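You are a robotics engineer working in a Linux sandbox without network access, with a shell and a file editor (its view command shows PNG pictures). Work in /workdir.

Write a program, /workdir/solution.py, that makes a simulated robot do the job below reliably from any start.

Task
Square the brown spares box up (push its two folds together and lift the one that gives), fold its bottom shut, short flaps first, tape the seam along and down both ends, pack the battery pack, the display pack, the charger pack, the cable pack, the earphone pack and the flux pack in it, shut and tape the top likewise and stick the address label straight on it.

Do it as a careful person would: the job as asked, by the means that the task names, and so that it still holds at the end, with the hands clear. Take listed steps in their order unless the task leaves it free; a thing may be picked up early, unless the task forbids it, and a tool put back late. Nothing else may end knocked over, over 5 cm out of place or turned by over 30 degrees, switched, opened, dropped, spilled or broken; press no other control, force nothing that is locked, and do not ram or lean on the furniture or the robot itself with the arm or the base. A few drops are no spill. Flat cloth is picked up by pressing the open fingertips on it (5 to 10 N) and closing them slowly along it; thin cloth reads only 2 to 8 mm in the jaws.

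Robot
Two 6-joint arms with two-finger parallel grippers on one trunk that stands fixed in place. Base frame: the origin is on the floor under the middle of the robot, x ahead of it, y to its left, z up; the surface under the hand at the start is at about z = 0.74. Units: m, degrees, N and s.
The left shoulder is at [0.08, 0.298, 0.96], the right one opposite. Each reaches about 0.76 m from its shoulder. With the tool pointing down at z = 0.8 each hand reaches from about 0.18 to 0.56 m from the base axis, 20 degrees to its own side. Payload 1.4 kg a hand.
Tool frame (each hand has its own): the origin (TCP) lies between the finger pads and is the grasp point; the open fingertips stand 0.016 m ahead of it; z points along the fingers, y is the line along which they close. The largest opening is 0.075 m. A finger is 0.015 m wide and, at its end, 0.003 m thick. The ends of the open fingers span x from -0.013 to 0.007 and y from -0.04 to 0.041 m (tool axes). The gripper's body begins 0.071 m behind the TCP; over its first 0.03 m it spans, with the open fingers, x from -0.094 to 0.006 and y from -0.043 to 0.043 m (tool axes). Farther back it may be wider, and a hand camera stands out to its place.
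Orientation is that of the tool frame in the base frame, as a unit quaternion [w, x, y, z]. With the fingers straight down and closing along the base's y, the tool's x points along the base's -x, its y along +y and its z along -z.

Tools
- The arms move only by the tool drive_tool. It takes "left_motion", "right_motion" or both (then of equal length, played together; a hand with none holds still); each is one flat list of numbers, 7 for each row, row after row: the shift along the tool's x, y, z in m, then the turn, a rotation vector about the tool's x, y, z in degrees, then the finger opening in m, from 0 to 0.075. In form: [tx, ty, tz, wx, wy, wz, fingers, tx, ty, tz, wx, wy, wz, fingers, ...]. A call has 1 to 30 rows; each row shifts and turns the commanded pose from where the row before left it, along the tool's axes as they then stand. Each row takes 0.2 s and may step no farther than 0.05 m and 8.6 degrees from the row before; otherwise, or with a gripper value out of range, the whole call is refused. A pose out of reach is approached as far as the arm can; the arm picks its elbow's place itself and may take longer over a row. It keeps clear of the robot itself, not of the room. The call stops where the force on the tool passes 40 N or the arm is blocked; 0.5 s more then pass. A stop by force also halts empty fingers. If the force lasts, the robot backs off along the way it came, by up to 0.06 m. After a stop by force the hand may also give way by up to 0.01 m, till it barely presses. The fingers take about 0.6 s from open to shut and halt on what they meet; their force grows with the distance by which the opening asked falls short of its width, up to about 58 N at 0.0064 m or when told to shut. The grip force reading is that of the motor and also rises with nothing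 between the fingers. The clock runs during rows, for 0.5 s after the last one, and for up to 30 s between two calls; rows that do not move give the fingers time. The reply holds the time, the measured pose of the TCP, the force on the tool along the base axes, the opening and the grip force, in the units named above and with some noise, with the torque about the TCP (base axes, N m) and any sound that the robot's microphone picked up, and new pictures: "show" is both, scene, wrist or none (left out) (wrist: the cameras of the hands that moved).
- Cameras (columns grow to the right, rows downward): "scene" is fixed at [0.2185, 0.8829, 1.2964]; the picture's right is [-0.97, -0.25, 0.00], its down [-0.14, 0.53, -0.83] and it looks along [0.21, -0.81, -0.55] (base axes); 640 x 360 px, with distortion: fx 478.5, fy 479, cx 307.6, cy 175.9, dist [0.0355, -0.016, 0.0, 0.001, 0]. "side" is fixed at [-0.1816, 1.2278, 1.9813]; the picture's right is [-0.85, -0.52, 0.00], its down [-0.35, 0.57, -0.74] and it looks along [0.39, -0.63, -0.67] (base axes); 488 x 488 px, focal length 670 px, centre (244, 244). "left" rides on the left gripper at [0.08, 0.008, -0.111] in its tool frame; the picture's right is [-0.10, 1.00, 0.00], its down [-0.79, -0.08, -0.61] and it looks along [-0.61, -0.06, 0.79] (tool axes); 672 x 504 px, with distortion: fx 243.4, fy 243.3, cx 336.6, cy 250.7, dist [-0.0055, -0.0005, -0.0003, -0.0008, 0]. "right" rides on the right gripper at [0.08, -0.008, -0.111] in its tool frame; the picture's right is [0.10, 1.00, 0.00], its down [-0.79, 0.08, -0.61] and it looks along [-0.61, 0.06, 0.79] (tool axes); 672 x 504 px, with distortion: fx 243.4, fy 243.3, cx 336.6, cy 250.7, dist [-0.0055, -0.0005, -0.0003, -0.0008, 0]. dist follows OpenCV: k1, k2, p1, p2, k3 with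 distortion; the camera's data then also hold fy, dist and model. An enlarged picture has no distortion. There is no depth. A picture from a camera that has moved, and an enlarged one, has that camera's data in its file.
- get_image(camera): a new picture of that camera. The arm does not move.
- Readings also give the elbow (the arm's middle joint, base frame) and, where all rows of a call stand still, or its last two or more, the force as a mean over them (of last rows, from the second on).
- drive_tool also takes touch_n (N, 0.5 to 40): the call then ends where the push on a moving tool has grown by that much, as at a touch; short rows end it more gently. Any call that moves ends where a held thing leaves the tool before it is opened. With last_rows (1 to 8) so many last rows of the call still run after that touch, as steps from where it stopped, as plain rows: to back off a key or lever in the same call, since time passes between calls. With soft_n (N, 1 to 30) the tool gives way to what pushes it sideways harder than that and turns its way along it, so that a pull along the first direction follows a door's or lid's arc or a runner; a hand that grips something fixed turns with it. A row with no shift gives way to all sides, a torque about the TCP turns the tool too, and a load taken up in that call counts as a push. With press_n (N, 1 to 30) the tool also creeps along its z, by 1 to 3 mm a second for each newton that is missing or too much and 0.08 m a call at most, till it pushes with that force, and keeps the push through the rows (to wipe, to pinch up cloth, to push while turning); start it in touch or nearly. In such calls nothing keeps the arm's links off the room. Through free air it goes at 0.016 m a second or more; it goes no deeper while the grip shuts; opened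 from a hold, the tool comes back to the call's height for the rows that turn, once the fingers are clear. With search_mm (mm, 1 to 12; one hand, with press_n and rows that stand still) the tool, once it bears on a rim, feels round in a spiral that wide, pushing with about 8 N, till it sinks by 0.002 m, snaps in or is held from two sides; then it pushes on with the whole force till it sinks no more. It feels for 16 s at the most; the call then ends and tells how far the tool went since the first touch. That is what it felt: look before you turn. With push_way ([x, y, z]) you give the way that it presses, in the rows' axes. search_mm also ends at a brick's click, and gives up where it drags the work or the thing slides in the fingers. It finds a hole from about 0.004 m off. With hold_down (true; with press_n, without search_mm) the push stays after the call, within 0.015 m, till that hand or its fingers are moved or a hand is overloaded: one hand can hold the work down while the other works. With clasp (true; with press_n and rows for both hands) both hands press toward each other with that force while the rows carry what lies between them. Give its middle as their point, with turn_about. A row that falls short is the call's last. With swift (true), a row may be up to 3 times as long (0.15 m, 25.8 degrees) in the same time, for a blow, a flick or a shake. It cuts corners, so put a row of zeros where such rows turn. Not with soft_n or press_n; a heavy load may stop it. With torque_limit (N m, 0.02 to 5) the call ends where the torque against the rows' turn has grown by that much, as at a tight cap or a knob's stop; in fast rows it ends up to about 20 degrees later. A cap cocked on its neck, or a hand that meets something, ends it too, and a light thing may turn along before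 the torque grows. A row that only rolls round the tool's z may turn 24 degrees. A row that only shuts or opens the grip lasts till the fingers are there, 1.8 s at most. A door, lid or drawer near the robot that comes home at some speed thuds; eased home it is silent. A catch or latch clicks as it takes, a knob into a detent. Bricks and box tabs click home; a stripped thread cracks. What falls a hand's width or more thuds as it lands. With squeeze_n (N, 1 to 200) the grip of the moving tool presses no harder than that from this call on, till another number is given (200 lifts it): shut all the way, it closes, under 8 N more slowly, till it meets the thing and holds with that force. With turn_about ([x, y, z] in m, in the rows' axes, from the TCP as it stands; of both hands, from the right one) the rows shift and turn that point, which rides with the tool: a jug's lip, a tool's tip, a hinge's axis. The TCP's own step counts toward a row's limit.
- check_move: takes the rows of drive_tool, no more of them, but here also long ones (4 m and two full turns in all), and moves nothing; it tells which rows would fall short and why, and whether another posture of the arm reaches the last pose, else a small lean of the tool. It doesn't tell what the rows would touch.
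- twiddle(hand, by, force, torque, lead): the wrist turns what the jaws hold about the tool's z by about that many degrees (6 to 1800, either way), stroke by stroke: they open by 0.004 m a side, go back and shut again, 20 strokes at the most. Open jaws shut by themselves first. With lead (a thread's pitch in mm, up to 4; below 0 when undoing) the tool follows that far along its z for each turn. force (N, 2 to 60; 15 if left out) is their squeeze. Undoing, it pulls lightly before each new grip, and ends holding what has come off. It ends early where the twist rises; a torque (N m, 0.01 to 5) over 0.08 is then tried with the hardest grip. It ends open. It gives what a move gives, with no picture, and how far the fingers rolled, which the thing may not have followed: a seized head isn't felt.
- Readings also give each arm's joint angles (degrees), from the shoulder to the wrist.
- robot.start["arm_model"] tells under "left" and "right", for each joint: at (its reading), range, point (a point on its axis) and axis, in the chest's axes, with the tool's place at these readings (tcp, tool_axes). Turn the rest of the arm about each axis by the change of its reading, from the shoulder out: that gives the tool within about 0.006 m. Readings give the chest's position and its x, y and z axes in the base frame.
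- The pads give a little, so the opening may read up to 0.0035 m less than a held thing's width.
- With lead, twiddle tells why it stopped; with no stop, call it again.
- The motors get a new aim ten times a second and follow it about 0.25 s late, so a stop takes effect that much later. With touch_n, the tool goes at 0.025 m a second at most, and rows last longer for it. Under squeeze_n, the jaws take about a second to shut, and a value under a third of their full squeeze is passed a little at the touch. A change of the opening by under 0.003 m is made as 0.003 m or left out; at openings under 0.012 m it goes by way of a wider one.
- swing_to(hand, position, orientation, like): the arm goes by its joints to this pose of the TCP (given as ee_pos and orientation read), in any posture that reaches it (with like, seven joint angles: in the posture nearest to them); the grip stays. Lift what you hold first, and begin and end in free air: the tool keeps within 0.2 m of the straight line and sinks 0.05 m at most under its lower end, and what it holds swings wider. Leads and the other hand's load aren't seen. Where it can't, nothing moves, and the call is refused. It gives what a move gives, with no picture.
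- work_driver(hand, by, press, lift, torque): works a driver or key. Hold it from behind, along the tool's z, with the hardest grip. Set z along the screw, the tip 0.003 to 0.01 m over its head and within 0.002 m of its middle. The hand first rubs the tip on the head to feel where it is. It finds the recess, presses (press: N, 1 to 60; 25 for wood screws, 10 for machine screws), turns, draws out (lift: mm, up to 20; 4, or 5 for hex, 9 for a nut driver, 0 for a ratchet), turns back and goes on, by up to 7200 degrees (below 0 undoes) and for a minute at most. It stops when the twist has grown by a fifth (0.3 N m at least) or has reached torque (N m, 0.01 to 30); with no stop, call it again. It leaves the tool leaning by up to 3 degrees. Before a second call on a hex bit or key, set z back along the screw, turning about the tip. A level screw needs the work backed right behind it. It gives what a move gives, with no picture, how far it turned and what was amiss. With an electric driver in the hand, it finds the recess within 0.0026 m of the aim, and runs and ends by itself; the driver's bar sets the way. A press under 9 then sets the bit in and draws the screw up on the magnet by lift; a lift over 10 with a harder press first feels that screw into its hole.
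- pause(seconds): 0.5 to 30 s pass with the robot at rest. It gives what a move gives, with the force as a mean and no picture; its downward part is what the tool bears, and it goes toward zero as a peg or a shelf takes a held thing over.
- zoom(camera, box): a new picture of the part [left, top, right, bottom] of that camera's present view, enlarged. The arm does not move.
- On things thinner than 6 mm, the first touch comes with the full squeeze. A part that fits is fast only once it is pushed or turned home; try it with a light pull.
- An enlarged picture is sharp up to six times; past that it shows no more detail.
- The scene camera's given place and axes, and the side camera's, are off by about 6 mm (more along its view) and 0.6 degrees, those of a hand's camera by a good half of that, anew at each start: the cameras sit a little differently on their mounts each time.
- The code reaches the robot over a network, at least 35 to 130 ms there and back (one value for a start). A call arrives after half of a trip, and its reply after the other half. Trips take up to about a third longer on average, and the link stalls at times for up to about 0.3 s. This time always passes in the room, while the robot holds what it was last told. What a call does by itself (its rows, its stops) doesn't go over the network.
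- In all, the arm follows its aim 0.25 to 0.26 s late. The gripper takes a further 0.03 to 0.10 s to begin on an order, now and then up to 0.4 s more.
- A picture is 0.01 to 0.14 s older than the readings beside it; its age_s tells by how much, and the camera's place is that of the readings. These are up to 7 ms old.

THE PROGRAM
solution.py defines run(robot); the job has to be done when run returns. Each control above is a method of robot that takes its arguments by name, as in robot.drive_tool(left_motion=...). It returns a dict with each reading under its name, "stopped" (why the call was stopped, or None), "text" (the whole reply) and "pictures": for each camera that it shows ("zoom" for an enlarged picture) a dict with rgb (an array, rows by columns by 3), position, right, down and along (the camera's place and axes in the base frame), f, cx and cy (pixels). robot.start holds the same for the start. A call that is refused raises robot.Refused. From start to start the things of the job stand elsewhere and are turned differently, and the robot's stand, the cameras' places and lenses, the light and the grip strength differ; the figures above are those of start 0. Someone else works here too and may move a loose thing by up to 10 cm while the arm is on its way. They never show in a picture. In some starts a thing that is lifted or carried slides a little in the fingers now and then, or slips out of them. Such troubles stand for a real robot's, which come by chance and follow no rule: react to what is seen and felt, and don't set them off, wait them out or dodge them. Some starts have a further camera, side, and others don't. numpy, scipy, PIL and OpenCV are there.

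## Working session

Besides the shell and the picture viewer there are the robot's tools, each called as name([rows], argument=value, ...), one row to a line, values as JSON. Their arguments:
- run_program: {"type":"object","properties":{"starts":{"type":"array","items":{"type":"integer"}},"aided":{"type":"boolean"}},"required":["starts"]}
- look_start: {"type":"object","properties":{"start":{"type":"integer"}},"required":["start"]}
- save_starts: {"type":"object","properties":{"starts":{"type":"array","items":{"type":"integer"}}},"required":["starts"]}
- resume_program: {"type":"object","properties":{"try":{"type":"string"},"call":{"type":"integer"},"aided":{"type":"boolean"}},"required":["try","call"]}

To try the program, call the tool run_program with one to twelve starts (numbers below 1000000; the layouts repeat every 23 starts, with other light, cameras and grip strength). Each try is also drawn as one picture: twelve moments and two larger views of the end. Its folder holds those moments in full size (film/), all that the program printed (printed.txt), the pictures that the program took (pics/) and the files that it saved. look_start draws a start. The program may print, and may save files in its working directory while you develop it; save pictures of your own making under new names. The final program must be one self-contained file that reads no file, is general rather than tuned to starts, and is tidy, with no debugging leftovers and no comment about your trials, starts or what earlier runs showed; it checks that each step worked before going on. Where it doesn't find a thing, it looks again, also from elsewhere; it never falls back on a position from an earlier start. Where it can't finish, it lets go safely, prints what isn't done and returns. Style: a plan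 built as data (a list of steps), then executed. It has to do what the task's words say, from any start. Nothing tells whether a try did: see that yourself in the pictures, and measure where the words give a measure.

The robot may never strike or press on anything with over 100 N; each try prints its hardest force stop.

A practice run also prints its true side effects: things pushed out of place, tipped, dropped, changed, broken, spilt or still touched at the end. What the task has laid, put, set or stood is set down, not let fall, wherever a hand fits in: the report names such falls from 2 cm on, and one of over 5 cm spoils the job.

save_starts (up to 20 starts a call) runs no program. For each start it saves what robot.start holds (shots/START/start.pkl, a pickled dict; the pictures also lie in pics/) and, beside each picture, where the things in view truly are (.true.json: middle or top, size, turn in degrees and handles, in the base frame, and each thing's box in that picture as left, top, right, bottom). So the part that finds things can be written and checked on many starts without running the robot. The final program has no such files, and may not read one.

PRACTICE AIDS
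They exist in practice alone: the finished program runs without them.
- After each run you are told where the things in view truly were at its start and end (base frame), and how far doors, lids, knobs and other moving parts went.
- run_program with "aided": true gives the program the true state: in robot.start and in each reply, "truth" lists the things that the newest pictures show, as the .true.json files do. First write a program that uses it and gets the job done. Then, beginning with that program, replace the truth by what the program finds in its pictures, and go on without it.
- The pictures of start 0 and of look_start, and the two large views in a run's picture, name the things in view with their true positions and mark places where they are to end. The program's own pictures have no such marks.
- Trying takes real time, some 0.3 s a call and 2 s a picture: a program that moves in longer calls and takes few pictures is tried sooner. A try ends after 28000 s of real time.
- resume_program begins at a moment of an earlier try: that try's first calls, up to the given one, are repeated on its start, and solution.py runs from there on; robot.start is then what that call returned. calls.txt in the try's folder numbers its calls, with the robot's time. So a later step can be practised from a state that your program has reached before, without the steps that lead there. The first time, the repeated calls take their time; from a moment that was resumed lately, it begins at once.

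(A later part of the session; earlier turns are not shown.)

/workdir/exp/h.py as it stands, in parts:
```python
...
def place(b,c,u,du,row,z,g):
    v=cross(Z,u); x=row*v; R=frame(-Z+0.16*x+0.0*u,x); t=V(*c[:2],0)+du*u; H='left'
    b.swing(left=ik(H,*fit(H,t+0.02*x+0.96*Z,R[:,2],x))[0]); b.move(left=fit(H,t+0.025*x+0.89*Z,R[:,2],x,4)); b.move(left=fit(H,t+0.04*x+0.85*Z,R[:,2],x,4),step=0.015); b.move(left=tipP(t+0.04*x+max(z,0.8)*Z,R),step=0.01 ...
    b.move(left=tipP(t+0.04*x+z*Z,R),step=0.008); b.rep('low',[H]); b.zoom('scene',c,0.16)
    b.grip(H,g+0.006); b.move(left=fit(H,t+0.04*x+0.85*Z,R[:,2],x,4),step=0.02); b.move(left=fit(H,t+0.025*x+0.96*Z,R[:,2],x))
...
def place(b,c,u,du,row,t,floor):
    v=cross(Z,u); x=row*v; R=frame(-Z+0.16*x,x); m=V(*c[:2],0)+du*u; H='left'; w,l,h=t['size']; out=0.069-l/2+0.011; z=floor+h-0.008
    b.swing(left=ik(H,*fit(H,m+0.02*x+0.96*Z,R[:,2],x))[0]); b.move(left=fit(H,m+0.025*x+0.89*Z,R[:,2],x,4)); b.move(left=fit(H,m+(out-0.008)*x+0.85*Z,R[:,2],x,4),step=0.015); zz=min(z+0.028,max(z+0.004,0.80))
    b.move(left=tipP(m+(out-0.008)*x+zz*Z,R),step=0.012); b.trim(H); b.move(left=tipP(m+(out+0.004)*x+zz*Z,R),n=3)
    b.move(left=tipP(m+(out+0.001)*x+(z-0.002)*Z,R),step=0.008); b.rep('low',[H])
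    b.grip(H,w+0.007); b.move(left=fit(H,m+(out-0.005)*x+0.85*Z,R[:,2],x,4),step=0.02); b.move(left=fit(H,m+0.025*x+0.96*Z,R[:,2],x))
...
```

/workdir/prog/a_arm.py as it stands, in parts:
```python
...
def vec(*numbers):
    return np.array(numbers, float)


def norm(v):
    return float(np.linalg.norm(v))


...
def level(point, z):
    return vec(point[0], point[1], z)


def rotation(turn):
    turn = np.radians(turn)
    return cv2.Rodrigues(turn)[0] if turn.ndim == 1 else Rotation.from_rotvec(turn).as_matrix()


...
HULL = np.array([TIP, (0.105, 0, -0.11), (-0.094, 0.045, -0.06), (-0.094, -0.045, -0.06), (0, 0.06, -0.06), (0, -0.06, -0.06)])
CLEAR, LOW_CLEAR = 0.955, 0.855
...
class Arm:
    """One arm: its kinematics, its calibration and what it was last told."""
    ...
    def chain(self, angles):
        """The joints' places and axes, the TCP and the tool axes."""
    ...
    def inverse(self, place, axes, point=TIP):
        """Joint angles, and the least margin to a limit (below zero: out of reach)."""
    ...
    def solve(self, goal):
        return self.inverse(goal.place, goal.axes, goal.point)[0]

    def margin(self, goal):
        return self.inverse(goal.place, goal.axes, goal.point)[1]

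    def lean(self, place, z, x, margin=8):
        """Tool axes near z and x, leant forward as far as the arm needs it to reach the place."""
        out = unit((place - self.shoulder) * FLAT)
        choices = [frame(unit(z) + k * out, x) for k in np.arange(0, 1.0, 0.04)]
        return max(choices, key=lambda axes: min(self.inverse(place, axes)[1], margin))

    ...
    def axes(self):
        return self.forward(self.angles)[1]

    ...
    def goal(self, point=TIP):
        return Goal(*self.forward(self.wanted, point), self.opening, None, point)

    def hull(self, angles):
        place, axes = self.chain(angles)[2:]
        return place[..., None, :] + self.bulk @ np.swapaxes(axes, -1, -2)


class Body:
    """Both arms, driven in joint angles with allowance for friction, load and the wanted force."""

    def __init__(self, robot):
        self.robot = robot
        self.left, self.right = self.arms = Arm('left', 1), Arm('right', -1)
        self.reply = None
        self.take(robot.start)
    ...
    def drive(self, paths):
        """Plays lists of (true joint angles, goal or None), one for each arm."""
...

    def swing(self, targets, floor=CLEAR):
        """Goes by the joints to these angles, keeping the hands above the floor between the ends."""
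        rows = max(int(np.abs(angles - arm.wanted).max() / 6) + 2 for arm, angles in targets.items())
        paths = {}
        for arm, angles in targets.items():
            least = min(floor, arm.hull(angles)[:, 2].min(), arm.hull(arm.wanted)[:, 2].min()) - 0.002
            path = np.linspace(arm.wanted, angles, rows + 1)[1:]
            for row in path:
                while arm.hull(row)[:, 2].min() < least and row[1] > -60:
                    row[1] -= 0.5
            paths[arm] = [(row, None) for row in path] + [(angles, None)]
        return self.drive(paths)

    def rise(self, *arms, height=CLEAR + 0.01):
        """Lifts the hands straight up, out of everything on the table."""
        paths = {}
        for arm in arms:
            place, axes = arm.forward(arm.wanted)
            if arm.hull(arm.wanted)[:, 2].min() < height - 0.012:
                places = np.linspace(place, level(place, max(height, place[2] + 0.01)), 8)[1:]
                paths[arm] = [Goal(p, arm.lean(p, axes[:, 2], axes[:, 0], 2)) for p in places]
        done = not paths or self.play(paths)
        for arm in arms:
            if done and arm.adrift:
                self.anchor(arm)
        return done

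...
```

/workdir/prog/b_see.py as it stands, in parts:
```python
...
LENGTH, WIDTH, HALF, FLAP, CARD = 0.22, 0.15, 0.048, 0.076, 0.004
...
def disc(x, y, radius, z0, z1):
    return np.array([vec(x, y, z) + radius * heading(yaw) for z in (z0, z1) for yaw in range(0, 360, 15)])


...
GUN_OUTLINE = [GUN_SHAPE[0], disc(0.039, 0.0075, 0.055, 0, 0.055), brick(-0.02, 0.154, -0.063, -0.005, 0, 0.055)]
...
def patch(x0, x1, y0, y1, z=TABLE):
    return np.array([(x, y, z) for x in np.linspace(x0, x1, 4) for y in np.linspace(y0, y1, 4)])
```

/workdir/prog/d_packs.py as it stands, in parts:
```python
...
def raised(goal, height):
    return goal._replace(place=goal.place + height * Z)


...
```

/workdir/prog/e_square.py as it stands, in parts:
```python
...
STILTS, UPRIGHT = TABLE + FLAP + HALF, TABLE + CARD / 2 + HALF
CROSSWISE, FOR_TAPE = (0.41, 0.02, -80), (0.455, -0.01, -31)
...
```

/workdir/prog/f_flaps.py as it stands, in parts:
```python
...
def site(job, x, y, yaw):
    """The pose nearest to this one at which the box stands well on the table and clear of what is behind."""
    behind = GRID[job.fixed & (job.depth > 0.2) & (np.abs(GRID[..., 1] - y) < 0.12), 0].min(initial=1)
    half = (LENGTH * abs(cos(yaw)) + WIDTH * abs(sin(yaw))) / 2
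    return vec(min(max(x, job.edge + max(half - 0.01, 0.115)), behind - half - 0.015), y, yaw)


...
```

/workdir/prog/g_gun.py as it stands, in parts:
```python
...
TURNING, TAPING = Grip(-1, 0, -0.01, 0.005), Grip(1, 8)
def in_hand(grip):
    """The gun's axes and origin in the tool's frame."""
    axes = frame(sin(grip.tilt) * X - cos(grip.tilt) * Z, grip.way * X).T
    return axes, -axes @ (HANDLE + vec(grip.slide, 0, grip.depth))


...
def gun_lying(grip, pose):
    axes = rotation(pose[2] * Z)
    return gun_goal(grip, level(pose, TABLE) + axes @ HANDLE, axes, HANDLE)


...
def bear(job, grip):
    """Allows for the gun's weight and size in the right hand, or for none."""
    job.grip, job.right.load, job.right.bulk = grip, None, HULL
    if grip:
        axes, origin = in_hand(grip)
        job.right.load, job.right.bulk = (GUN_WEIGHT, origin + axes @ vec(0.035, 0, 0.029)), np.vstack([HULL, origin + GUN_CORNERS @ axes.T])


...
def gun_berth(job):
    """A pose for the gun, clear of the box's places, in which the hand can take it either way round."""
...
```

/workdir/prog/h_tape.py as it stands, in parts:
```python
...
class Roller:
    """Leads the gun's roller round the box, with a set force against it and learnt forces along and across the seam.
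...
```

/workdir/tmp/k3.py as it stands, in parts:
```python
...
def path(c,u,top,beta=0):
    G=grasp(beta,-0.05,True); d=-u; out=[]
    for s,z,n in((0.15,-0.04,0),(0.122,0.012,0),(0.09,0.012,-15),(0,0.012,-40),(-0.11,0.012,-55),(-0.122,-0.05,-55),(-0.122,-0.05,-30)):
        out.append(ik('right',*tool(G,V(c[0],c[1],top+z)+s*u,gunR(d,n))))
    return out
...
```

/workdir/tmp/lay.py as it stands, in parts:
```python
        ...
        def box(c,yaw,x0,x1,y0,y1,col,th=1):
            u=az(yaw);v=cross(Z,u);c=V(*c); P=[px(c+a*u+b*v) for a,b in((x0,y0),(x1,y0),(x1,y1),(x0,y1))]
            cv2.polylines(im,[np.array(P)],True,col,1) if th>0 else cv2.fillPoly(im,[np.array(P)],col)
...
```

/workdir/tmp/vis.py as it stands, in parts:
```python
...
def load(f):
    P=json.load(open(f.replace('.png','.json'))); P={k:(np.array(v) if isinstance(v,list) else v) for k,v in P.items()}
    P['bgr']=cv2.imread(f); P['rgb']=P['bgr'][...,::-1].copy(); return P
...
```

```bash
cd /workdir && cat prog/d_packs.py prog/e_square.py
```

```text
# ---------------------------------------------------------------- moving the packs

BEAM, DRAG_REACH, PACK_TILT, PACK_OFFSET, PACK_DEPTH = 0.17, 0.65, 9, 0.011, 0.009


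def pack_solid(name, pose):
    return placed(pack_shape(PACKS[name]._replace(colour=None)), *pose)[0]


def locate_pack(job, name):
    pose, pack = job.packs[name], PACKS[name]
    others = footprint([pack_solid(*other) for other in job.packs.items() if other[0] != name])
    job.packs[name] = job.sight(job.left if pose[1] > -0.03 else job.right, pack_shape(pack), pack.colour, pose,
                                range(0, 180, 15), job.loose & ~others)
    return job.packs[name]


def pack_grasp(name, pose, turn, tilt):
    x = heading(pose[2] + turn)
    return Goal(level(pose, TABLE + PACKS[name].height - PACK_DEPTH) + PACK_OFFSET * x, frame(sin(tilt) * x - cos(tilt) * Z, x))


def raised(goal, height):
    return goal._replace(place=goal.place + height * Z)


def reachable(arm, goal, margin=3):
    """Whether the arm gets to the goal and a little above it, clear of the robot's trunk."""
    return min(arm.margin(goal), arm.margin(raised(goal, 0.03))) > margin and arm.hull(arm.solve(goal))[:, 0].min() > BEAM


def find_grasp(arm, name, pose, tilts=(9, 3, 15, -3, -9, 21, -15)):
    """The turn and tilt with which the arm can take a pack by its width, or None."""
    turns = (90, -90) if PACKS[name].length > PACKS[name].width else (90, -90, 0, 180)
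    for tilt in tilts:
        good = [turn for turn in turns if reachable(arm, pack_grasp(name, pose, turn, tilt))]
        if good:
            return min(good, key=lambda turn: abs(arm.solve(pack_grasp(name, pose, turn, tilt))[5])), tilt
    return None


def obstacles(job, name):
    """Everything that a pack could run into."""
    solids = [pack_solid(*other) for other in job.packs.items() if other[0] != name]
    return footprint(solids + placed(GUN_OUTLINE, *job.gun) + job.box_outline()) | job.fixed


def holds(arm, name):
    return -0.007 < arm.width - PACKS[name].width < 0.004


def pick_up(job, name, turn, tilt):
    """Takes a pack from the table with the left hand. False if it is not held."""
    body, arm = job.body, job.left
    goal = pack_grasp(name, job.packs[name], turn, tilt)._replace(opening=PACKS[name].width + 0.022)
    if job.hover({arm: goal}) and body.move({arm: raised(goal, 0.025)}) and body.move({arm: goal}, 0.012):
        rep('pick', arm)
        if norm(arm.at() - goal.place) < 0.009 and body.grip(arm, 0, squeeze_n=14) and holds(arm, name):
            body.move({arm: raised(goal, 0.03)._replace(opening=0)}, 0.015)
            if holds(arm, name) and job.rise(arm) and holds(arm, name):
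                return True
    body.grip(arm, goal.opening, squeeze_n=200)
    job.rise(arm)
    return False


def set_down(job, name, pose, turn, tilt):
    body, arm, goal = job.body, job.left, pack_grasp(name, pose, turn, tilt)
    job.hover({arm: goal})
    if holds(arm, name):
        body.move({arm: raised(goal, 0.02)})
        body.move({arm: raised(goal, -0.002)}, 0.008)
    body.grip(arm, PACKS[name].width + 0.018, squeeze_n=200)
    job.rise(arm)
    job.packs[name] = pose


def free_place(job, name, zone, turn, tilt):
    """A pose outside the zone where the held pack can be set down and taken up again, or None."""
    room = distance_to(obstacles(job, name))
    cost = np.abs(GRID[..., 0] - 0.3) - 0.3 * GRID[..., 1] - 6 * np.minimum(room, 0.07) + 9 * ((room < 0.052) | (distance_to(zone) < 0.054) | (range_from(job.left.shoulder) > 0.49))
    for _ in range(12):
        cell = np.unravel_index(cost.argmin(), cost.shape)
        if cost[cell] > 5:
            break
        for roll in (60, -60, 90, -90, 30, -30, 0):
            pose = vec(*GRID[cell][:2], yaw_of(job.left.shoulder - GRID[cell]) + roll - turn)
            if all(reachable(job.left, pack_grasp(name, pose, turn, angle), 6) for angle in (tilt, PACK_TILT)):
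                return pose
        cost += 9 * (range_from(GRID[cell]) < 0.02)
    return None


def drag_way(job, name, zone):
    """A way for a pack out of the zone, if possible to where the left hand can take it."""
    taken, outline = obstacles(job, name), footprint([pack_solid(name, (*GRID[14, 14, :2], job.packs[name][2]))], 0, (29, 29))
    gap = distance_to(cv2.dilate(taken.astype(np.uint8), outline.astype(np.uint8)) > 0)
    reach = [range_from(arm.shoulder) for arm in job.arms]
    toll = 1 + 12 * ramp(gap, 0.02, 0) + 40 * (gap == 0) + 1000 * ((distance_to(job.fixed) < 0.025) | (np.minimum(*reach) > DRAG_REACH))
    prize = 80 * (reach[0] > 0.455) + 100 * reach[0] + 150 * ramp(gap, 0.03, 0.01) + 1e5 * ((distance_to(zone) < 0.054) | (reach[0] > DRAG_REACH))
    return route(toll, prize + 1000 * (GRID[..., 0] < 0.23), job.packs[name])


def slide(body, paths, press):
    """Presses fingertips on something and takes it along their paths."""
    body.move({arm: path[0] for arm, path in paths.items()}, 0.006)
    pressed = {}
    for arm, path in paths.items():
        pulls = [0.45 * (b.place - a.place) / max(norm(b.place - a.place), 0.005) for a, b in zip(path, path[1:])]
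        pressed[arm] = [goal._replace(force=press * (pull - Z)) for goal, pull in zip(path[:1] + path + path[-1:], [0, 0] + pulls + pulls[-1:])]
    body.play(pressed)
    body.move({arm: path[-1]._replace(place=arm.at()) for arm, path in paths.items()}, rows=2)


def drag(job, name, way):
    """Slides a pack along a way, or as far along it as one arm reaches, with a fingertip on its top."""
    parts = {arm: way[np.cumprod(np.linalg.norm((way - arm.shoulder) * FLAT, axis=1) < DRAG_REACH + 0.035) > 0] for arm in job.arms}
    arm = max(parts, key=lambda arm: len(parts[arm]))
    way = parts[arm]
    if len(way) < 2:
        raise Trouble(f'the {name} pack is out of reach')
    places = way[np.linspace(0, len(way) - 1, len(way) // 3 + 2).astype(int)] + (TABLE + PACKS[name].height) * Z
    paths = [[Goal(p, arm.lean(p + 0.015 * Z, -Z, side * cross(Z, p - arm.shoulder)), 0) for p in places] for side in (-arm.side, arm.side)]
    path = max(paths, key=lambda path: min(min(arm.margin(goal) for goal in path), 3))
    log('way', way[::max(len(way) // 5, 1), :2], way[-1])
    job.park(*(other for other in job.arms if other is not arm and other.at()[1] * other.side < 0.2))
    if job.hover({arm: path[0]}) and job.body.move({arm: raised(path[0], 0.015)}):
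        slide(job.body, {arm: path}, 7)
        rep('dragged', arm)
        job.packs[name] = vec(*arm.at()[:2], job.packs[name][2])
    job.rise(arm)


def clear_zone(job, zone):
    """Moves the packs out of a part of the table."""
    misses = dict.fromkeys(PACKS, 0)
    for _ in range(20):
        inside = [name for name, pose in job.packs.items() if (footprint([pack_solid(name, pose)]) & zone).any()]
        if not inside:
            return
        name = min(inside, key=lambda name: norm(job.packs[name][:2] - job.left.shoulder[:2]))
        if not (footprint([pack_solid(name, locate_pack(job, name))]) & zone).any():
            continue
        grasp = find_grasp(job.left, name, job.packs[name])
        place = grasp and free_place(job, name, zone, *grasp)
        log('clear', name, job.packs[name], grasp, place)
        if place is None or misses[name] % 3 == 2:
            drag(job, name, drag_way(job, name, zone))
        elif pick_up(job, name, *grasp):
            set_down(job, name, place, *grasp)
        misses[name] += 1
        locate_pack(job, name)
        log('now', job.packs[name], DEV['T'].get(name + ' pack', {}).get('centre'), DEV['T'].get(name + ' pack', {}).get('tilt'))
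    raise Trouble('the packs are still in the way')


# ---------------------------------------------------------------- squaring the box up

FOLD = (LENGTH + WIDTH) / 2
STILTS, UPRIGHT = TABLE + FLAP + HALF, TABLE + CARD / 2 + HALF
CROSSWISE, FOR_TAPE = (0.41, 0.02, -80), (0.455, -0.01, -31)


def flat_place(job):
    """Where the flat box is best opened: well on the table, with room for a finger beside the tape gun."""
    taken = footprint(placed(GUN_OUTLINE, *job.gun))
    for y in np.arange(-0.01, 0.15, 0.005):
        pose = vec(max(0.38, job.edge + 0.1), y, -87)
        if not (taken & footprint(placed([brick(-FOLD, FOLD, -0.125, 0.125, 0, 0), brick(0, FOLD + 0.03, -0.04, 0.04, 0, 0)], *pose), 0.012)).any():
            break
    return pose


def work_zone(job):
    """The part of the table that the box and the hands need."""
    target = flat_place(job)
    swept = [solid for pose in np.linspace(job.box[:3], target, 6)[1:] for solid in lying_tube(*pose, 2)]
    return footprint(swept, 0.008) | (range_from(level(target, 0) - (FOLD + 0.02) * heading(target[2])) < 0.065) | (GRID[..., 1] < 0.23)


def make_room(job):
    clear_zone(job, work_zone(job))


def locate_lying(job, shear=2):
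    """Measures the place, yaw and shear of the box while it lies on a long wall."""
    views, guess = [], vec(*job.box[:3], shear)
    for attempt in range(3):
        corners = lying_tube(*guess).reshape(-1, 3)[::7]
        for _ in range(1 + attempt):
            views += job.look({arm: corners if attempt == 0 else patch(0.2, 0.66, -0.26, 0.3) for arm in job.arms}, views)
        if attempt:
            guess[:3] = find_shape(plan_view(views, brown, TABLE + 0.008), lying_tube(0, 0, 0, 2), range(-150, 30, 4))[0]
        fits = [align(views, lying_tube, guess + vec(0, 0, 0, more), (0.02, 0.02, 5, 15), brown, (40, 30, 22, 14, 8, 5, 3, 3))
                for more in ((0,) if shear == 2 else (0, -20, 20, 2 - shear))]
        fit = max(fits, key=lambda fit: fit.share)
        log('lying', fit.values, fit.share, fit.count, state(2))
        if fit.share > 0.6:
            job.box = fit.values
            return job.box
    raise Trouble('the box is not to be seen')


def slide_flat(job):
    """Slides the flat box to its place with a fingertip of each hand."""
    target = flat_place(job)
    for _ in range(6):
        pose = locate_lying(job)[:3]
        change = target - pose
        if norm(change[:2]) < 0.015 and abs(change[2]) < 5:
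            return
        change *= min(1, 40 / max(abs(change[2]), 1))
        paths = {arm: [] for arm in job.arms}
        for k in np.linspace(0, 1, int(norm(change[:2]) / 0.012 + abs(change[2]) / 5) + 3):
            for arm in job.arms:
                out = heading(90 * arm.side + (k - 0.5) * change[2])
                place = level(pose + k * change, TABLE + 0.009) + 0.095 * out
                paths[arm].append(Goal(place, arm.lean(place, 0.25 * X - Z - 0.4 * out, -X), 0))
        if job.hover({arm: path[0] for arm, path in paths.items()}) and job.body.move({arm: raised(path[0], 0.015) for arm, path in paths.items()}):
            slide(job.body, paths, 5)
            job.box[:3] = pose + change
        job.rise(*job.arms)
    raise Trouble('the flat box does not slide')


def folds(job):
    """The box's left fold and its hinge on the table, and the ways along and across it."""
    x, y, yaw, shear = job.box
    u = heading(yaw)
    middle = vec(x, y, TABLE + CARD) - WIDTH / 2 * cos(shear) * u
    return middle - LENGTH / 2 * u, middle + LENGTH / 2 * u, u, cross(Z, u)


def stop_at_fold(fold, u, v):
    """The left fingertip as a stop at the left fold."""
    return Goal(level(fold, TABLE) - 0.004 * u, frame(sin(42) * u - cos(42) * Z + 0.1 * v, -v), 0)


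def shifted(goal, by, **changes):
    return goal._replace(place=goal.place + by, **changes)


def touch_down(job, goals):
    """Brings fingertips down on the table, and tells how high it is to each of them."""
    job.hover(goals)
    job.body.move({arm: raised(goal, 0.015) for arm, goal in goals.items()})
    job.body.move({arm: raised(goal, -0.004) for arm, goal in goals.items()}, 0.005)
    return [np.clip(arm.at()[2] - TABLE, -0.005, 0.005) for arm in goals]


def crack(job):
    """Pushes the two folds together and lifts the right one as it gives, till the end walls are upright."""
    body, left, right = job.body, job.left, job.right
    fold, hinge, u, v = folds(job)
    stop, push = stop_at_fold(fold, u, v), Goal(level(hinge, TABLE) + (WIDTH + 0.005) * u, frame(0.08 * v - Z, -v), 0)
    ground = touch_down(job, {left: shifted(stop, -0.014 * u), right: shifted(push, 0.014 * u)})
    stop, push = raised(stop, ground[0]), raised(push, ground[1] + 0.003)
    body.move({left: shifted(stop, 0.002 * Z - 0.014 * u), right: shifted(push, 0.001 * Z + 0.014 * u)}, rows=2)
    body.move({left: raised(stop, 0.001), right: push}, 0.005)

    def squeeze(angle, force, rows=2):
        place = hinge + (WIDTH + 0.003) * (cos(angle) * u + sin(angle) * Z) + (ground[1] - 0.004) * Z
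        way = unit(place - stop.place)
        return body.move({left: stop._replace(force=force * (way @ u) * u - (4 + 0.3 * force) * Z),
                          right: push._replace(place=place, force=0.4 * Z - force * way)}, rows=rows)

    squeeze(1, 6)
    squeeze(12, 6, 4)
    span = norm(right.at() - left.at())
    for force in (12, 16, 19, 22, 25, 28, 31, 31):
        squeeze(np.interp(force, (12, 22), (14, 22)), force, 3)
        rep(f'F{force} {(span - norm(right.at() - left.at())) * 1000:.1f}', right); peek()
        if norm(right.at() - left.at()) < span - 0.002 - 0.00056 * force:
            break
    extra, angle = 0, 12
    for _ in range(16):
        reach = right.at() - (left.at() - stop.place) @ u * u - hinge
        last, angle = angle, atan(reach[2] + 0.004, reach @ u)
        if angle > 92 or angle < 10:
            break
        extra = np.clip(extra + 0.15 * (10 - (angle - last)), -3, 8)
        squeeze(angle + 10, np.interp(angle, (14, 25, 60, 95), (force, 0.6 * force, 6, 5)) + extra)
        log('arc', angle, norm(reach), extra)
    body.pause(3)
    for back in np.arange(angle - 10, 35, -12):
        squeeze(back, np.interp(back, (30, 60, 90), (-6, 0, 2)))
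    body.move({left: shifted(stop, 0.004 * Z - 0.01 * u), right: push._replace(place=right.at() + 0.03 * u)})
    body.move({left: shifted(stop, 0.05 * Z - 0.04 * u)})
    job.rise(left, right)
    job.box[:2] += (WIDTH / 2 * (cos(45) - 1) * u)[:2]
    job.box[3] = 45


def overbend(job, most):
    """Takes the raised fold between two fingers and bends the walls past square, since they spring back."""
    body, left, right = job.body, job.left, job.right
    fold, hinge, u, v = folds(job)

    def notch(angle, force=0, slope=None, off=0):
        tilt = np.interp(angle, (0, 90, 145), (45, 40, 22))
        corner = hinge + WIDTH * (cos(angle) * u + sin(angle) * Z) + 0.0035 * (u + Z)
        upper = corner - 0.033 * (cos(tilt) + sin(tilt) / np.tan(np.radians(max(angle, 90 - tilt)))) * u
        place, way = upper + 0.0165 * (cos(tilt) * u - sin(tilt) * Z), unit(corner - fold)
        way = way if slope is None else cos(slope) * u + sin(slope) * Z
        return Goal(place + off * way, right.lean(place, 0.15 * v - cos(tilt) * Z - sin(tilt) * u, -v), 0.03, -force * way)

    stop, start = stop_at_fold(fold, u, v), job.box[3]
    job.hover({right: notch(start, off=0.05)})
    stop = raised(stop, touch_down(job, {left: shifted(stop, -0.014 * u)})[0])
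    body.move({left: shifted(stop, 0.002 * Z - 0.014 * u), right: notch(start, off=0.04)}, rows=2)
    body.move({left: raised(stop, 0.001), right: notch(start, off=0.012)}, 0.008)
    body.move({left: stop._replace(force=-5 * Z), right: notch(start, 2)}, 0.006)
    rep('nest'); peek()
    angles = np.arange(start, 108, 4)
    body.play({left: [stop._replace(force=3 * u - 7 * Z)] * len(angles), right: [notch(angle, 4.5) for angle in angles]})
    rep('108'); peek()
    body.move({right: notch(108, 7, 62)}, rows=2)
    body.move({left: shifted(stop, 0.003 * Z - 0.005 * u)})
    body.move({left: shifted(stop, 0.1 * Z - 0.15 * u)}, 0.025)
    rep('free'); peek()
    body.play({right: [notch(angle, 6, 62) for angle in np.linspace(108, most, 12)]})
    rep('most', right); peek()
    zoom(hinge, 0.3)
    body.pause(9)
    peek()
    body.play({right: [notch(angle, np.interp(angle, (90, most), (0, 4)), 62) for angle in np.linspace(most, 88, 12)]
               + [notch(88, off=off) for off in (0.02, 0.04)]})
    job.rise(left, right)
    job.box[:2] += (WIDTH / 2 * (cos(90) - cos(start)) * u)[:2]
    job.box[3] = 90


def square_up(job):
    most = 140
    for _ in range(6):
        if job.box[3] < 25:
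            job.floor = LOW_CLEAR
            slide_flat(job)
            job.floor = 0.92
            crack(job)
        else:
            overbend(job, most)
            most += 4
        if locate_lying(job, job.box[3])[3] > 84:
            return
    raise Trouble('the box does not stay square')


def clasp(job, middle, yaw, gap=0.0, force=0.0):
    """Goals for the two shut hands against the end walls."""
    u, goals = heading(yaw), {}
    for arm in job.arms:
        inward = arm.side * u
        place = middle - (LENGTH / 2 + CARD + gap) * inward
        goals[arm] = Goal(place, arm.lean(place, 0.68 * inward - 0.7 * Z + 0.22 * cross(Z, u), cross(u, Z)), 0, force * inward)
    return goals


def take_between(job, middle, yaw, force):
    job.hover(clasp(job, middle, yaw, 0.035))
    job.body.move(clasp(job, middle, yaw, 0.014))
    job.body.move(clasp(job, middle, yaw), 0.005)
    job.body.move(clasp(job, middle, yaw, 0, force), rows=3)


def let_go(job, middle, yaw):
    job.body.move(clasp(job, middle, yaw, 0.004), rows=2)
    job.body.move(clasp(job, middle, yaw, 0.035), 0.012)
    job.rise(*job.arms)


def stand_up(job):
    """Lifts the open box between two fingertips, off its middle, so that it swings bottom up."""
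    x, y, yaw, _ = job.box
    pivot = vec(x, y, TABLE + CARD + WIDTH / 2) - 0.033 * heading(yaw + 90)
    take_between(job, pivot, yaw, 4)
    rep('clasp')
    job.body.move(clasp(job, pivot + 0.12 * Z, yaw, 0, 4), 0.01)
    peek('up')
    middle = level(site(job, *CROSSWISE), STILTS + 0.033) + max(y - 0.17, 0) * Y
    job.body.move(clasp(job, middle + 0.035 * Z, -80, 0, 4.5), 0.012)
    peek('over')
    job.body.move(clasp(job, middle - 0.003 * Z, -80, 0, 4.5), 0.008)
    peek('down')
    job.floor = 1.0
    let_go(job, middle, -80)
    peek()
    job.box, job.middle, job.flaps = vec(*middle[:2], -80, 90), STILTS, np.zeros(8)
    locate_box(job)


def locate_box(job):
    """Measures the place, yaw and shear of the box while it stands."""
    views = []
    model = lambda x, y, yaw, shear: placed(tube(shear, job.flaps), x, y, yaw, job.middle)
    for attempt in range(3):
        corners = np.concatenate(model(*job.box))[::7]
        for _ in range(2):
            views += job.look({arm: corners for arm in job.arms}, views)
        fit = align(views, model, job.box, (0.02, 0.02, 8, 8), brown, (40, 30, 22, 14, 8, 5, 3, 3))
        log('standing', fit.values, fit.share, fit.count, state(2))
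        if fit.share > 0.6:
            job.box = fit.values
            return job.box
    raise Trouble('the box is not to be seen')
```

```bash
cd /workdir && cat prog/f_flaps.py; cat tmp/q.py; cat lg.sh; cat tmp/p.py; cat tmp/off.py
```

```text
# ---------------------------------------------------------------- folding the flaps

def rim(job, height=0.0):
    """The middle of the box's upper end, and the ways along and across it."""
    u = heading(job.box[2])
    return level(job.box, job.middle + HALF + height), u, cross(Z, u)


def site(job, x, y, yaw):
    """The pose nearest to this one at which the box stands well on the table and clear of what is behind."""
    behind = GRID[job.fixed & (job.depth > 0.2) & (np.abs(GRID[..., 1] - y) < 0.12), 0].min(initial=1)
    half = (LENGTH * abs(cos(yaw)) + WIDTH * abs(sin(yaw))) / 2
    return vec(min(max(x, job.edge + max(half - 0.01, 0.115)), behind - half - 0.015), y, yaw)


def shove(job, x, y, yaw):
    """Slides the standing box between two fingertips till it is at about this pose."""
    target = site(job, x, y, yaw)
    for _ in range(4):
        pose = job.box[:3]
        change = target - pose
        if norm(change[:2]) < 0.018 and abs(change[2]) < 5:
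            return
        height = job.middle + 0.008
        take_between(job, level(pose, height), pose[2], 5)
        stages = [clasp(job, level(pose + k * change, height), pose[2] + k * change[2], 0, 5)
                  for k in np.linspace(0, 1, int(norm(change[:2]) / 0.01 + abs(change[2]) / 4) + 3)]
        job.body.play({arm: [stage[arm] for stage in stages + stages[-1:]] for arm in job.arms})
        rep('shoved'); peek()
        let_go(job, level(target, height), target[2])
        job.box[:3] = target
        locate_box(job)
    raise Trouble('the box does not go to its place')


def fold_short_flaps(job):
    """Bends both short flaps well past level, since they spring back, and draws the fingers out."""
    body = job.body
    middle, u, v = rim(job, -CARD)

    def fingers(angle, radius, force=0.0, gap=0.0):
        goals, tilt = {}, np.interp(angle, (90, 150), (18, 12))
        for arm in job.arms:
            out = -arm.side * u
            place = middle + (LENGTH / 2 + gap - radius * sin(angle)) * out + radius * cos(angle) * Z + 0.003 * v
            goals[arm] = Goal(place, arm.lean(place, 0.25 * v - cos(tilt) * Z - sin(tilt) * out, sin(10) * out - cos(10) * v, 4), 0,
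                              -force * (cos(angle) * out + sin(angle) * Z))
        return goals

    def sweep(stages):
        stages = [fingers(*stage) for stage in stages]
        body.play({arm: [stage[arm] for stage in stages] for arm in job.arms})

    def bent():
        return [atan(LENGTH / 2 + (arm.at() - middle) @ u * arm.side, arm.at()[2] - middle[2]) for arm in job.arms]

    job.hover(fingers(0, 0.1, gap=0.03))
    body.move(fingers(0, 0.055, gap=0.02), 0.02)
    peek('before')
    for angles in np.split(np.linspace(7.5, 142.5, 18), 3):
        sweep((angle, np.interp(angle, (0, 60, 150), (0.055, 0.052, 0.044)), np.interp(angle, (0, 30), (2, 7))) for angle in angles)
        rep(bent()); peek()
    for force in (8.5, 10, 12):
        if min(bent()) < 144:
            sweep([(142.5, 0.045, force)] * 2)
            log('more', bent())
    body.pause(10)
    rep(bent()); peek()
    reached = min(bent())
    sweep([(145, 0.048, 3), (137, 0.053, 1), (130, 0.058)])
    sweep([(120, 0.064), (110, 0.068), (100, 0.068), (85, 0.068), (60, 0.06), (30, 0.06)])
    body.move(fingers(0, 0.1, gap=0.03))
    job.rise(*job.arms)
    job.flaps[[1, 3]] = 90
    locate_box(job)
    if reached < 130:
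        raise Trouble('a short flap does not stay down')


def fold_long_flap(job, out, pusher, push, slope, backer, back):
    """Bends one long flap down to level while the other hand backs the opposite wall."""
    body, radius = job.body, 0.055
    middle, u, _ = rim(job, 0.001)
    back = back._replace(place=middle - (WIDTH / 2 + 0.002) * out - 0.012 * Z)
    angles = np.arange(-30, 120)
    gaps = 0.002 + (FLAP - radius) * np.tan(np.radians(np.maximum(slope - angles, 0)))
    angle, more, drift, aside, brace = -6, 1.5, 0, np.zeros(2), np.zeros(3)
    for _ in range(40):
        aim = min(angle + 12, 93)
        along, normal = cos(aim) * Z - sin(aim) * out, cos(aim) * out + sin(aim) * Z
        force = aside @ (along, u) - (more + np.interp(aim, (0, 10, 50), (0, 2, 6))) * normal
        place = middle + (WIDTH / 2 + drift) * out + radius * along + np.interp(aim, angles, gaps) * normal
        body.play({pusher: [push._replace(place=place, force=force)], backer: [back._replace(force=brace - 0.85 * (force @ out) * out)]})
        miss = back.place - backer.at(back.point)
        drift, brace = np.clip(-miss @ out, -0.02, 0.02), np.clip(brace + 0.4 * backer.force_for(miss, back.point), -3, 3)
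        reach = pusher.at(push.point) - middle - (WIDTH / 2 + drift) * out
        last, angle = angle, np.interp(atan(-reach @ out, reach[2]), angles - atan(gaps, radius), angles)
        short = np.hypot(radius, np.interp(angle, angles, gaps)) - np.hypot(reach @ out, reach[2])
        needed = pusher.force_for(short * (cos(angle) * Z - sin(angle) * out) - (reach @ u) * u, push.point)
        aside = np.clip(aside + 0.6 * needed @ np.column_stack([along, u]), (-4, -3), (4, 3))
        more = np.clip(more + 0.12 * (8 - (angle - last)), -3, 8)
        log('flap', round(angle), round(short * 1000), round(drift * 1000), more, aside.round(1), brace.round(1))
        if angle > 80 and angle - last < 1.5:
            break
    body.pause(3)
    peek()
    push = push._replace(place=pusher.at(push.point))
    body.move({pusher: push, backer: shifted(back, -0.02 * out)}, rows=2)
    body.move({pusher: raised(push, 0.075)}, 0.015)
    if angle < 80:
        raise Trouble('a long flap does not go down')


def fold_long_flaps(job):
    body, left, right = job.body, job.left, job.right
    middle, u, v = rim(job, 0.001)
    slant, pair = frame(sin(35) * u - cos(35) * Z, -u), vec(-0.01, 0, 0.016)
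    near = Goal(middle - 0.095 * v + 0.055 * Z, frame(0.36 * v - Z, -v), 0.06, None, pair)
    far = Goal(middle + 0.095 * v + 0.055 * Z, slant, 0, None, TIP + 0.003 * np.sign(-slant[:, 1] @ v) * Y)
    behind = far._replace(place=middle + 0.09 * v - 0.012 * Z, axes=rotation(-30 * u) @ slant)
    before = near._replace(place=middle - 0.087 * v - 0.012 * Z, axes=frame(0.9 * v - Z, -v))
    job.hover({left: shifted(behind, 0.02 * v), right: shifted(near, -0.01 * v)})
    body.move({left: behind, right: near}, 0.02)
    fold_long_flap(job, -v, right, near, 18, left, behind)
    body.move({left: far, right: shifted(before, 0.072 * Z - 0.018 * v)})
    body.move({right: before}, 0.02)
    fold_long_flap(job, v, left, far, 10, right, before)
    job.rise(left, right)
    job.flaps[[0, 2]] = 50
    locate_box(job)
exec(open('/workdir/tmp/off.py').read())
import types
J=pickle.load(open('tmp/jobs.pkl','rb'))
G=np.concatenate([patch(-0.154,-0.02,-0.03,-0.008,0.029),patch(0,0.154,-0.063,-0.005,0),patch(0,0.154,-0.063,-0.005,0.055),disc(0.039,0.0075,0.055,0,0.055)])
def sim(job,q0,q1,floor):
    arm=job.right; rows=int(np.abs(q1-q0).max()/6)+2; least=min(floor,arm.hull(q1)[:,2].min(),arm.hull(q0)[:,2].min())-0.002; path=np.linspace(q0,q1,rows+1)
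    for row in path:
        while arm.hull(row)[:,2].min()<least and row[1]>-60: row[1]-=0.5
    A,o=in_hand(job.grip); box=[];wall=[]
    for q in path:
        P,_,p,R=arm.chain(q); pts=np.r_[p+(o+G@A.T)@R.T,p+HULL@R.T]; d=(pts-level(job.box,0))@rotation(job.box[2]*Z); d[:,2]-=job.middle+HALF+0.05
        box.append(np.linalg.norm(np.maximum(np.c_[np.abs(d[:,:2])-(0.114,0.079),d[:,2]],0),axis=1).min()); wall.append(min(pts[:,1].min(),P[3][1]-0.05,P[4][1]-0.05)-job.wall)
    return round(min(box)*1000),round(min(wall)*1000),round(least,2)
for s,j in sorted(J.items()):
    job=types.SimpleNamespace(**j); arm=job.right=Arm('right',-1); b=gun_berth(job); job.box=vec(*site(job,*FOR_TAPE),90)+vec(0,-0.015,0,0); bear(job,TAPING); out=[]
    for job.middle,fl in ((STILTS,0.99),(UPRIGHT,0.915)):
        r=Roller(job); g=raised(gun_lying(TAPING,b),0.11); pre=r.goal(0.17,0.07,0)
        over=level(g.place,fl+0.01); q0=arm.inverse(over,arm.lean(over,g.axes[:,2],g.axes[:,0]))
        out+=[sim(job,arm.solve(g),arm.solve(r.goal(0.2,0.01,0)),0.84),round(q0[1]),round(arm.margin(pre)),sim(job,q0[0],arm.solve(pre),fl-0.01),'|']
    print(s,b[2],*out)
#!/bin/bash
# lg.sh [step] [run] : log of the last run from this step on
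d=${2:+$(ls -d runs/$(printf %03d $2)_*)}; d=${d:-$(ls -d runs/$(ls runs | tail -1 | cut -c1-3)_*)}
for x in $d; do echo "## $x"; sed -n "/==== ${1:-0} /,\$p" $x/log.txt | grep -v "\] find " | cut -c1-${W:-190}; done
#!/usr/bin/env python3
"""p.py RUN[:START] cols width [a:b | index | cam | n=a-b]"""
exec(open('/workdir/tmp/off.py').read())
r=sys.argv[1].split(':'); R=raw(int(r[0]),r[1] if len(r)>1 else None); S=R
for s in sys.argv[4:]:
    if s.startswith('n='): a,b=s[2:].split('-'); S=[P for P in S if int(a)<=P['n']<=int(b)]
    elif ':' in s: S=S[slice(*[int(x) if x else None for x in s.split(':')])]
    elif s[0].isdigit(): S=[P for P in S if P['n'] in map(int,s.split(','))]
    elif s=='zoom': S=[P for P in S if P['zoom']]
    else: S=[P for P in S if P['cam'] in s.split(',')]
print(len(R),len(S)); tile([rgb(P) for P in S],int(sys.argv[2]),int(sys.argv[3]),[f"{P['n']} {P['cam']}" for P in S])
"""offline access to the program and to a run's pictures"""
import glob,pickle,os,sys,json,time
exec(''.join(open(f).read() for f in sorted(glob.glob('/workdir/prog/?_*.py'))))
np.set_printoptions(suppress=True,precision=4,linewidth=200)
def log(*a): print(*[np.round(x,4) if isinstance(x,(float,np.ndarray)) else x for x in a])
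def rdir(n,s=None): return sorted(glob.glob(f'/workdir/runs/{n:03d}_start{"*" if s is None else s}'))[0]
def raw(n,s=None):
    out=[]
    with open(rdir(n,s)+'/shots.pkl','rb') as f:
        while True:
            try: P=pickle.load(f)
            except EOFError: return out
            out.append(P)
def rgb(P): return cv2.imdecode(P['jpg'],1)
def views(n,s=None,sel=lambda P:True,errors_from=-1):
    R=raw(n,s); arms={'left':Arm('left',1),'right':Arm('right',-1)}; out=[]
    for P in R:
        if P['cam'] in arms and not P['zoom'] and sel(P):
            a=arms[P['cam']]; a.__dict__.update(P["arms"][a.name]); a.errors=np.r_[a.errors,np.zeros(18-len(a.errors))]; v=View(a,dict(P,rgb=rgb(P))); v.n=P['n']; v.truth={t['name'].replace('brown spares ',''):t for t in P['truth'] or []}; out.append(v)
    for a in arms.values(): a.__dict__.update(R[errors_from]["arms"][a.name]); a.errors=np.r_[a.errors,np.zeros(18-len(a.errors))]
    for v in out: v.locate()
    return out
def truth(V):
    T={}
    for v in V: T.update(v.truth)
    return T
def tile(ims,cols,w=None,labels=None,out='/workdir/tmp/m.png'):
    ims=[np.clip(i,0,255).astype(np.uint8) for i in ims]; ims=[np.dstack([i]*3) if i.ndim==2 else i for i in ims]
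    w=w or ims[0].shape[1]; ims=[cv2.resize(i,(w,round(w*i.shape[0]/i.shape[1])),interpolation=cv2.INTER_AREA if w<i.shape[1] else cv2.INTER_CUBIC) for i in ims]; h=max(i.shape[0] for i in ims)
    ims=[np.ascontiguousarray(np.pad(i,((0,h-i.shape[0]),(0,0),(0,0)))) for i in ims]
    for i,l in zip(ims,labels or []): cv2.putText(i,str(l),(3,13),0,0.45,(255,255,0))
    while len(ims)%cols: ims.append(ims[0]*0)
    cv2.imwrite(out,np.vstack([np.hstack(ims[i:i+cols]) for i in range(0,len(ims),cols)])[...,::-1])
def draw(v,solids,im=None,col=(0,255,0)):
    im=np.ascontiguousarray(np.clip(v.rgb,0,255).astype(np.uint8)) if im is None else im
    for s in solids:
        p=v.project(np.asarray(s)); cv2.polylines(im,[np.round(cv2.convexHull(np.clip(p,-3000,3000).astype(np.float32))*8).astype(np.int32)],True,col,1,cv2.LINE_AA,3)
    return im
def up(im): return im[::-1,::-1]
if os.path.exists('/workdir/tmp/m.png'): os.remove('/workdir/tmp/m.png')
import warnings; warnings.simplefilter('ignore')
def mosaic(V,z,res=0.003,x=(0.1,0.9),y=(-0.62,0.68)):
    G=np.stack(np.meshgrid(np.arange(*x,res),np.arange(*y,res),z,indexing='ij'),-1)[:,:,0]; S=[]
    for v in V:
        im,ok=v.spread_out(v.rgb,G); ok&=np.linalg.norm(G-v.place,axis=2)<3*(v.place[2]-z); ok&=(G-v.place)@v.axes[:,2]>0.05
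        S.append(np.where(ok[...,None],im,np.nan))
    im=np.clip(up(np.nan_to_num(np.nanmedian(S,0))),0,255).astype(np.uint8).copy()
    for a in np.arange(np.ceil(x[0]*10)/10,x[1],0.1): cv2.putText(im,f'-{a:.1f}',(0,int((x[1]-a)/res)+3),0,0.33,(255,0,0))
    for a in np.arange(np.ceil(y[0]*10)/10,y[1],0.1): cv2.putText(im,f'|{a:.1f}',(int((y[1]-a)/res)-1,im.shape[0]-4),0,0.33,(255,0,0))
    return im
SURVEYS=[(60,s) for s in (0,1,2,4,5,6,8,9,10,11)]
def crop(v,p,half,im=None,size=110):
    c=v.project(np.array(p,float)); r=half*243/max((p-v.place)@v.axes[:,2],0.02)
    M=np.array([[size/2/r,0,size/2-c[0]*size/2/r],[0,size/2/r,size/2-c[1]*size/2/r]])
    return cv2.warpAffine(np.clip(v.rgb if im is None else im,0,255).astype(np.uint8),M,(size,size),flags=cv2.INTER_CUBIC)
def sees(v,p): return sample(v.clear,v.project(np.array(p,float))[None,None])[0,0]>0 and (p-v.place)@v.axes[:,2]>0.05

exec(open('/workdir/tmp/lay.py').read().split("\n",1)[1].split("if __name__")[0].replace('def truth','def truth0').replace('V(','vec(').replace('az(','heading('))
def survey(r,s):
    V=views(r,s)[:30]; T={**truth0(s),**truth(V)}; t=T['box']; u=heading(t['yaw']); w=cross(Z,u); c=vec(*t['centre'])+0.075*u
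    for v in V: v.arm.cast=np.zeros(3)
    P=np.array([[c+a*u+b*w+0.008*Z for a in np.linspace(-.15,.15,4) for b in np.linspace(-.09,.09,4)]]); balance(V,lambda v:v.tints_at(P),CARD_TINT); return V,T
import base64,zlib
def saved(n,s=None,step=None):
    L=[l.split() for l in open(rdir(n,s)+'/state.txt')]; l=[l for l in L if step is None or l[0]==str(step)][-1]
    return pickle.loads(zlib.decompress(base64.b64decode(l[2])))
```

```bash
cd /workdir && python3 - <<'E'
import re
p='prog/a_arm.py'; s=open(p).read()
old=s[s.index("    def swing(self, targets, floor=CLEAR):"):s.index("    def rise(self, *arms")]
new='''    def swing(self, targets, floor=CLEAR):
        """Goes by the joints to these angles, keeping the hands above the floor between the ends."""
        rows = max(int(np.abs(angles - arm.wanted).max() / 6) + 2 for arm, angles in targets.items())
        return self.drive({arm: [(row, None) for row in arm.arc(arm.wanted, angles, rows, floor)] for arm, angles in targets.items()})

'''
s=s.replace(old,new)
s=s.replace('''        return place[..., None, :] + self.bulk @ np.swapaxes(axes, -1, -2)
''','''        return place[..., None, :] + self.bulk @ np.swapaxes(axes, -1, -2)

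    def arc(self, start, end, rows, floor):
        """Joint angles from start to end, with the shoulder raised where the hand would sink below the floor."""
        path, (first, last) = np.linspace(start, end, rows + 1), self.hull(np.array([start, end]))[..., 2].min(1)
        for k, row in enumerate(path):
            while self.hull(row)[:, 2].min() < min(floor, first + 0.02 * k, last + 0.02 * (rows - k)) - 0.002 and row[1] > -60:
                row[1] -= 0.5
        return [*path[1:], end]
''')
open(p,'w').write(s)
p='prog/g_gun.py'; s=open(p).read()
s=re.sub(r"GUN_CORNERS = .*\n","",s).replace("GUN_CORNERS @","np.concatenate(GUN_OUTLINE) @")
open(p,'w').write(s)
E
cat > tmp/q.py <<'E'
exec(open('/workdir/tmp/off.py').read())
import types
J=pickle.load(open('tmp/jobs.pkl','rb'))
G=np.concatenate([patch(-0.154,-0.02,-0.03,-0.008,0.029),patch(0,0.154,-0.063,-0.005,0),patch(0,0.154,-0.063,-0.005,0.055),disc(0.039,0.0075,0.055,0,0.055)])
def sim(job,q0,q1,floor):
    arm=job.right; rows=int(np.abs(q1-q0).max()/6)+2; path=arm.arc(q0,q1,rows,floor)
    A,o=in_hand(job.grip); box=[];wall=[];me=[];far=[]
    for q in path:
        P,_,p,R=arm.chain(q); pts=np.r_[p+(o+G@A.T)@R.T,p+HULL@R.T]; d=(pts-level(job.box,0))@rotation(job.box[2]*Z); d[:,2]-=job.middle+HALF+0.05
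        box.append(np.linalg.norm(np.maximum(np.c_[np.abs(d[:,:2])-(0.114,0.079),d[:,2]],0),axis=1).min()); wall.append(min(pts[:,1].min(),P[3][1]-0.05,P[4][1]-0.05)-job.wall)
        me.append(pts[:,0].min()); far.append(pts[:,0].max())
    return round(min(box)*1000),round(min(wall)*1000),round(min(me),2),round(max(far),2)
for s,j in sorted(J.items()):
    job=types.SimpleNamespace(**j); arm=job.right=Arm('right',-1); b=gun_berth(job); job.box=vec(*site(job,*FOR_TAPE),90)+vec(0,-0.015,0,0); bear(job,TAPING); out=[]
    for job.middle,fl in ((STILTS,0.99),(UPRIGHT,0.915)):
        r=Roller(job); g=raised(gun_lying(TAPING,b),0.11); pre=r.goal(0.18,0.06,0)
        over=level(g.place,fl-0.01); q0=arm.inverse(over,arm.lean(over,g.axes[:,2],g.axes[:,0]))
        out+=[sim(job,arm.solve(g),arm.solve(pre),fl),round(q0[1]),round(arm.margin(pre)),sim(job,q0[0],arm.solve(pre),fl),'|']
    print(s,b.round(2),*out)
E
python3 tmp/q.py
```

```text
0 [  0.43  -0.27 -50.  ] (42, 61, np.float64(0.31), np.float64(0.72)) 9 10 (54, 59, np.float64(0.3), np.float64(0.72)) | (54, 61, np.float64(0.31), np.float64(0.72)) 9 34 (54, 61, np.float64(0.3), np.float64(0.72)) |
1 [ 0.42 -0.3  50.  ] (3, 75, np.float64(0.33), np.float64(0.72)) 8 10 (26, 80, np.float64(0.31), np.float64(0.72)) | (25, 76, np.float64(0.33), np.float64(0.72)) 8 34 (26, 79, np.float64(0.31), np.float64(0.72)) |
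2 [ 0.49 -0.34 50.  ] (27, 50, np.float64(0.39), np.float64(0.72)) 10 10 (27, 51, np.float64(0.38), np.float64(0.72)) | (27, 51, np.float64(0.39), np.float64(0.72)) 10 34 (26, 50, np.float64(0.39), np.float64(0.72)) |
3 [ 0.39 -0.3  50.  ] (0, 80, np.float64(0.3), np.float64(0.72)) 8 10 (26, 81, np.float64(0.29), np.float64(0.72)) | (16, 81, np.float64(0.3), np.float64(0.72)) 8 34 (25, 80, np.float64(0.3), np.float64(0.72)) |
4 [  0.37  -0.21 -40.  ] (26, 82, np.float64(0.24), np.float64(0.72)) 12 10 (41, 75, np.float64(0.22), np.float64(0.72)) | (47, 81, np.float64(0.24), np.float64(0.72)) 15 34 (48, 79, np.float64(0.23), np.float64(0.72)) |
5 [ 0.47 -0.28 60.  ] (0, 99, np.float64(0.4), np.float64(0.72)) 11 10 (26, 100, np.float64(0.39), np.float64(0.72)) | (23, 100, np.float64(0.39), np.float64(0.72)) 12 34 (25, 98, np.float64(0.39), np.float64(0.72)) |
6 [  0.36  -0.3  -50.  ] (54, 84, np.float64(0.24), np.float64(0.72)) 9 10 (54, 81, np.float64(0.23), np.float64(0.72)) | (54, 83, np.float64(0.24), np.float64(0.72)) 9 34 (54, 83, np.float64(0.24), np.float64(0.72)) |
7 [ 0.38 -0.29 50.  ] (0, 46, np.float64(0.29), np.float64(0.72)) 8 10 (27, 48, np.float64(0.27), np.float64(0.72)) | (17, 47, np.float64(0.28), np.float64(0.72)) 8 34 (26, 47, np.float64(0.27), np.float64(0.72)) |
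8 [  0.38  -0.22 -40.  ] (29, 129, np.float64(0.25), np.float64(0.72)) 11 10 (54, 122, np.float64(0.24), np.float64(0.72)) | (47, 127, np.float64(0.25), np.float64(0.72)) 11 34 (54, 126, np.float64(0.25), np.float64(0.72)) |
9 [  0.43  -0.21 -40.  ] (12, 81, np.float64(0.3), np.float64(0.73)) 8 3 (54, 74, np.float64(0.28), np.float64(0.73)) | (25, 79, np.float64(0.3), np.float64(0.73)) 8 34 (54, 75, np.float64(0.28), np.float64(0.73)) |
10 [  0.34  -0.18 -40.  ] (17, 157, np.float64(0.21), np.float64(0.72)) 11 10 (26, 145, np.float64(0.19), np.float64(0.72)) | (28, 156, np.float64(0.21), np.float64(0.72)) 24 34 (26, 152, np.float64(0.2), np.float64(0.72)) |
11 [  0.42  -0.21 -40.  ] (12, 76, np.float64(0.29), np.float64(0.72)) 8 10 (54, 69, np.float64(0.28), np.float64(0.72)) | (24, 74, np.float64(0.29), np.float64(0.72)) 8 34 (54, 72, np.float64(0.28), np.float64(0.72)) |
14 [  0.4   -0.22 -40.  ] (28, 67, np.float64(0.27), np.float64(0.72)) 8 10 (54, 61, np.float64(0.26), np.float64(0.72)) | (47, 66, np.float64(0.27), np.float64(0.72)) 8 34 (54, 64, np.float64(0.26), np.float64(0.72)) |
15 [ 0.38 -0.3  50.  ] (0, 73, np.float64(0.29), np.float64(0.72)) 11 10 (26, 73, np.float64(0.28), np.float64(0.72)) | (26, 74, np.float64(0.29), np.float64(0.72)) 11 34 (26, 73, np.float64(0.28), np.float64(0.72)) |
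17 [  0.32  -0.18 -50.  ] (26, 107, np.float64(0.2), np.float64(0.72)) 9 10 (28, 92, np.float64(0.19), np.float64(0.72)) | (26, 109, np.float64(0.21), np.float64(0.72)) 27 34 (26, 102, np.float64(0.2), np.float64(0.72)) |
20 [  0.39  -0.22 -40.  ] (21, 111, np.float64(0.26), np.float64(0.67)) 9 35 (54, 103, np.float64(0.24), np.float64(0.67)) | (34, 110, np.float64(0.26), np.float64(0.67)) 9 35 (54, 107, np.float64(0.25), np.float64(0.67)) |
21 [ 0.42 -0.34 50.  ] (8, 99, np.float64(0.33), np.float64(0.72)) 11 10 (27, 100, np.float64(0.33), np.float64(0.72)) | (27, 100, np.float64(0.33), np.float64(0.72)) 13 34 (26, 99, np.float64(0.33), np.float64(0.72)) |
22 [ 0.47 -0.34 50.  ] (26, 93, np.float64(0.38), np.float64(0.72)) 8 10 (26, 94, np.float64(0.37), np.float64(0.72)) | (26, 94, np.float64(0.38), np.float64(0.72)) 11 34 (26, 93, np.float64(0.37), np.float64(0.72)) |
```

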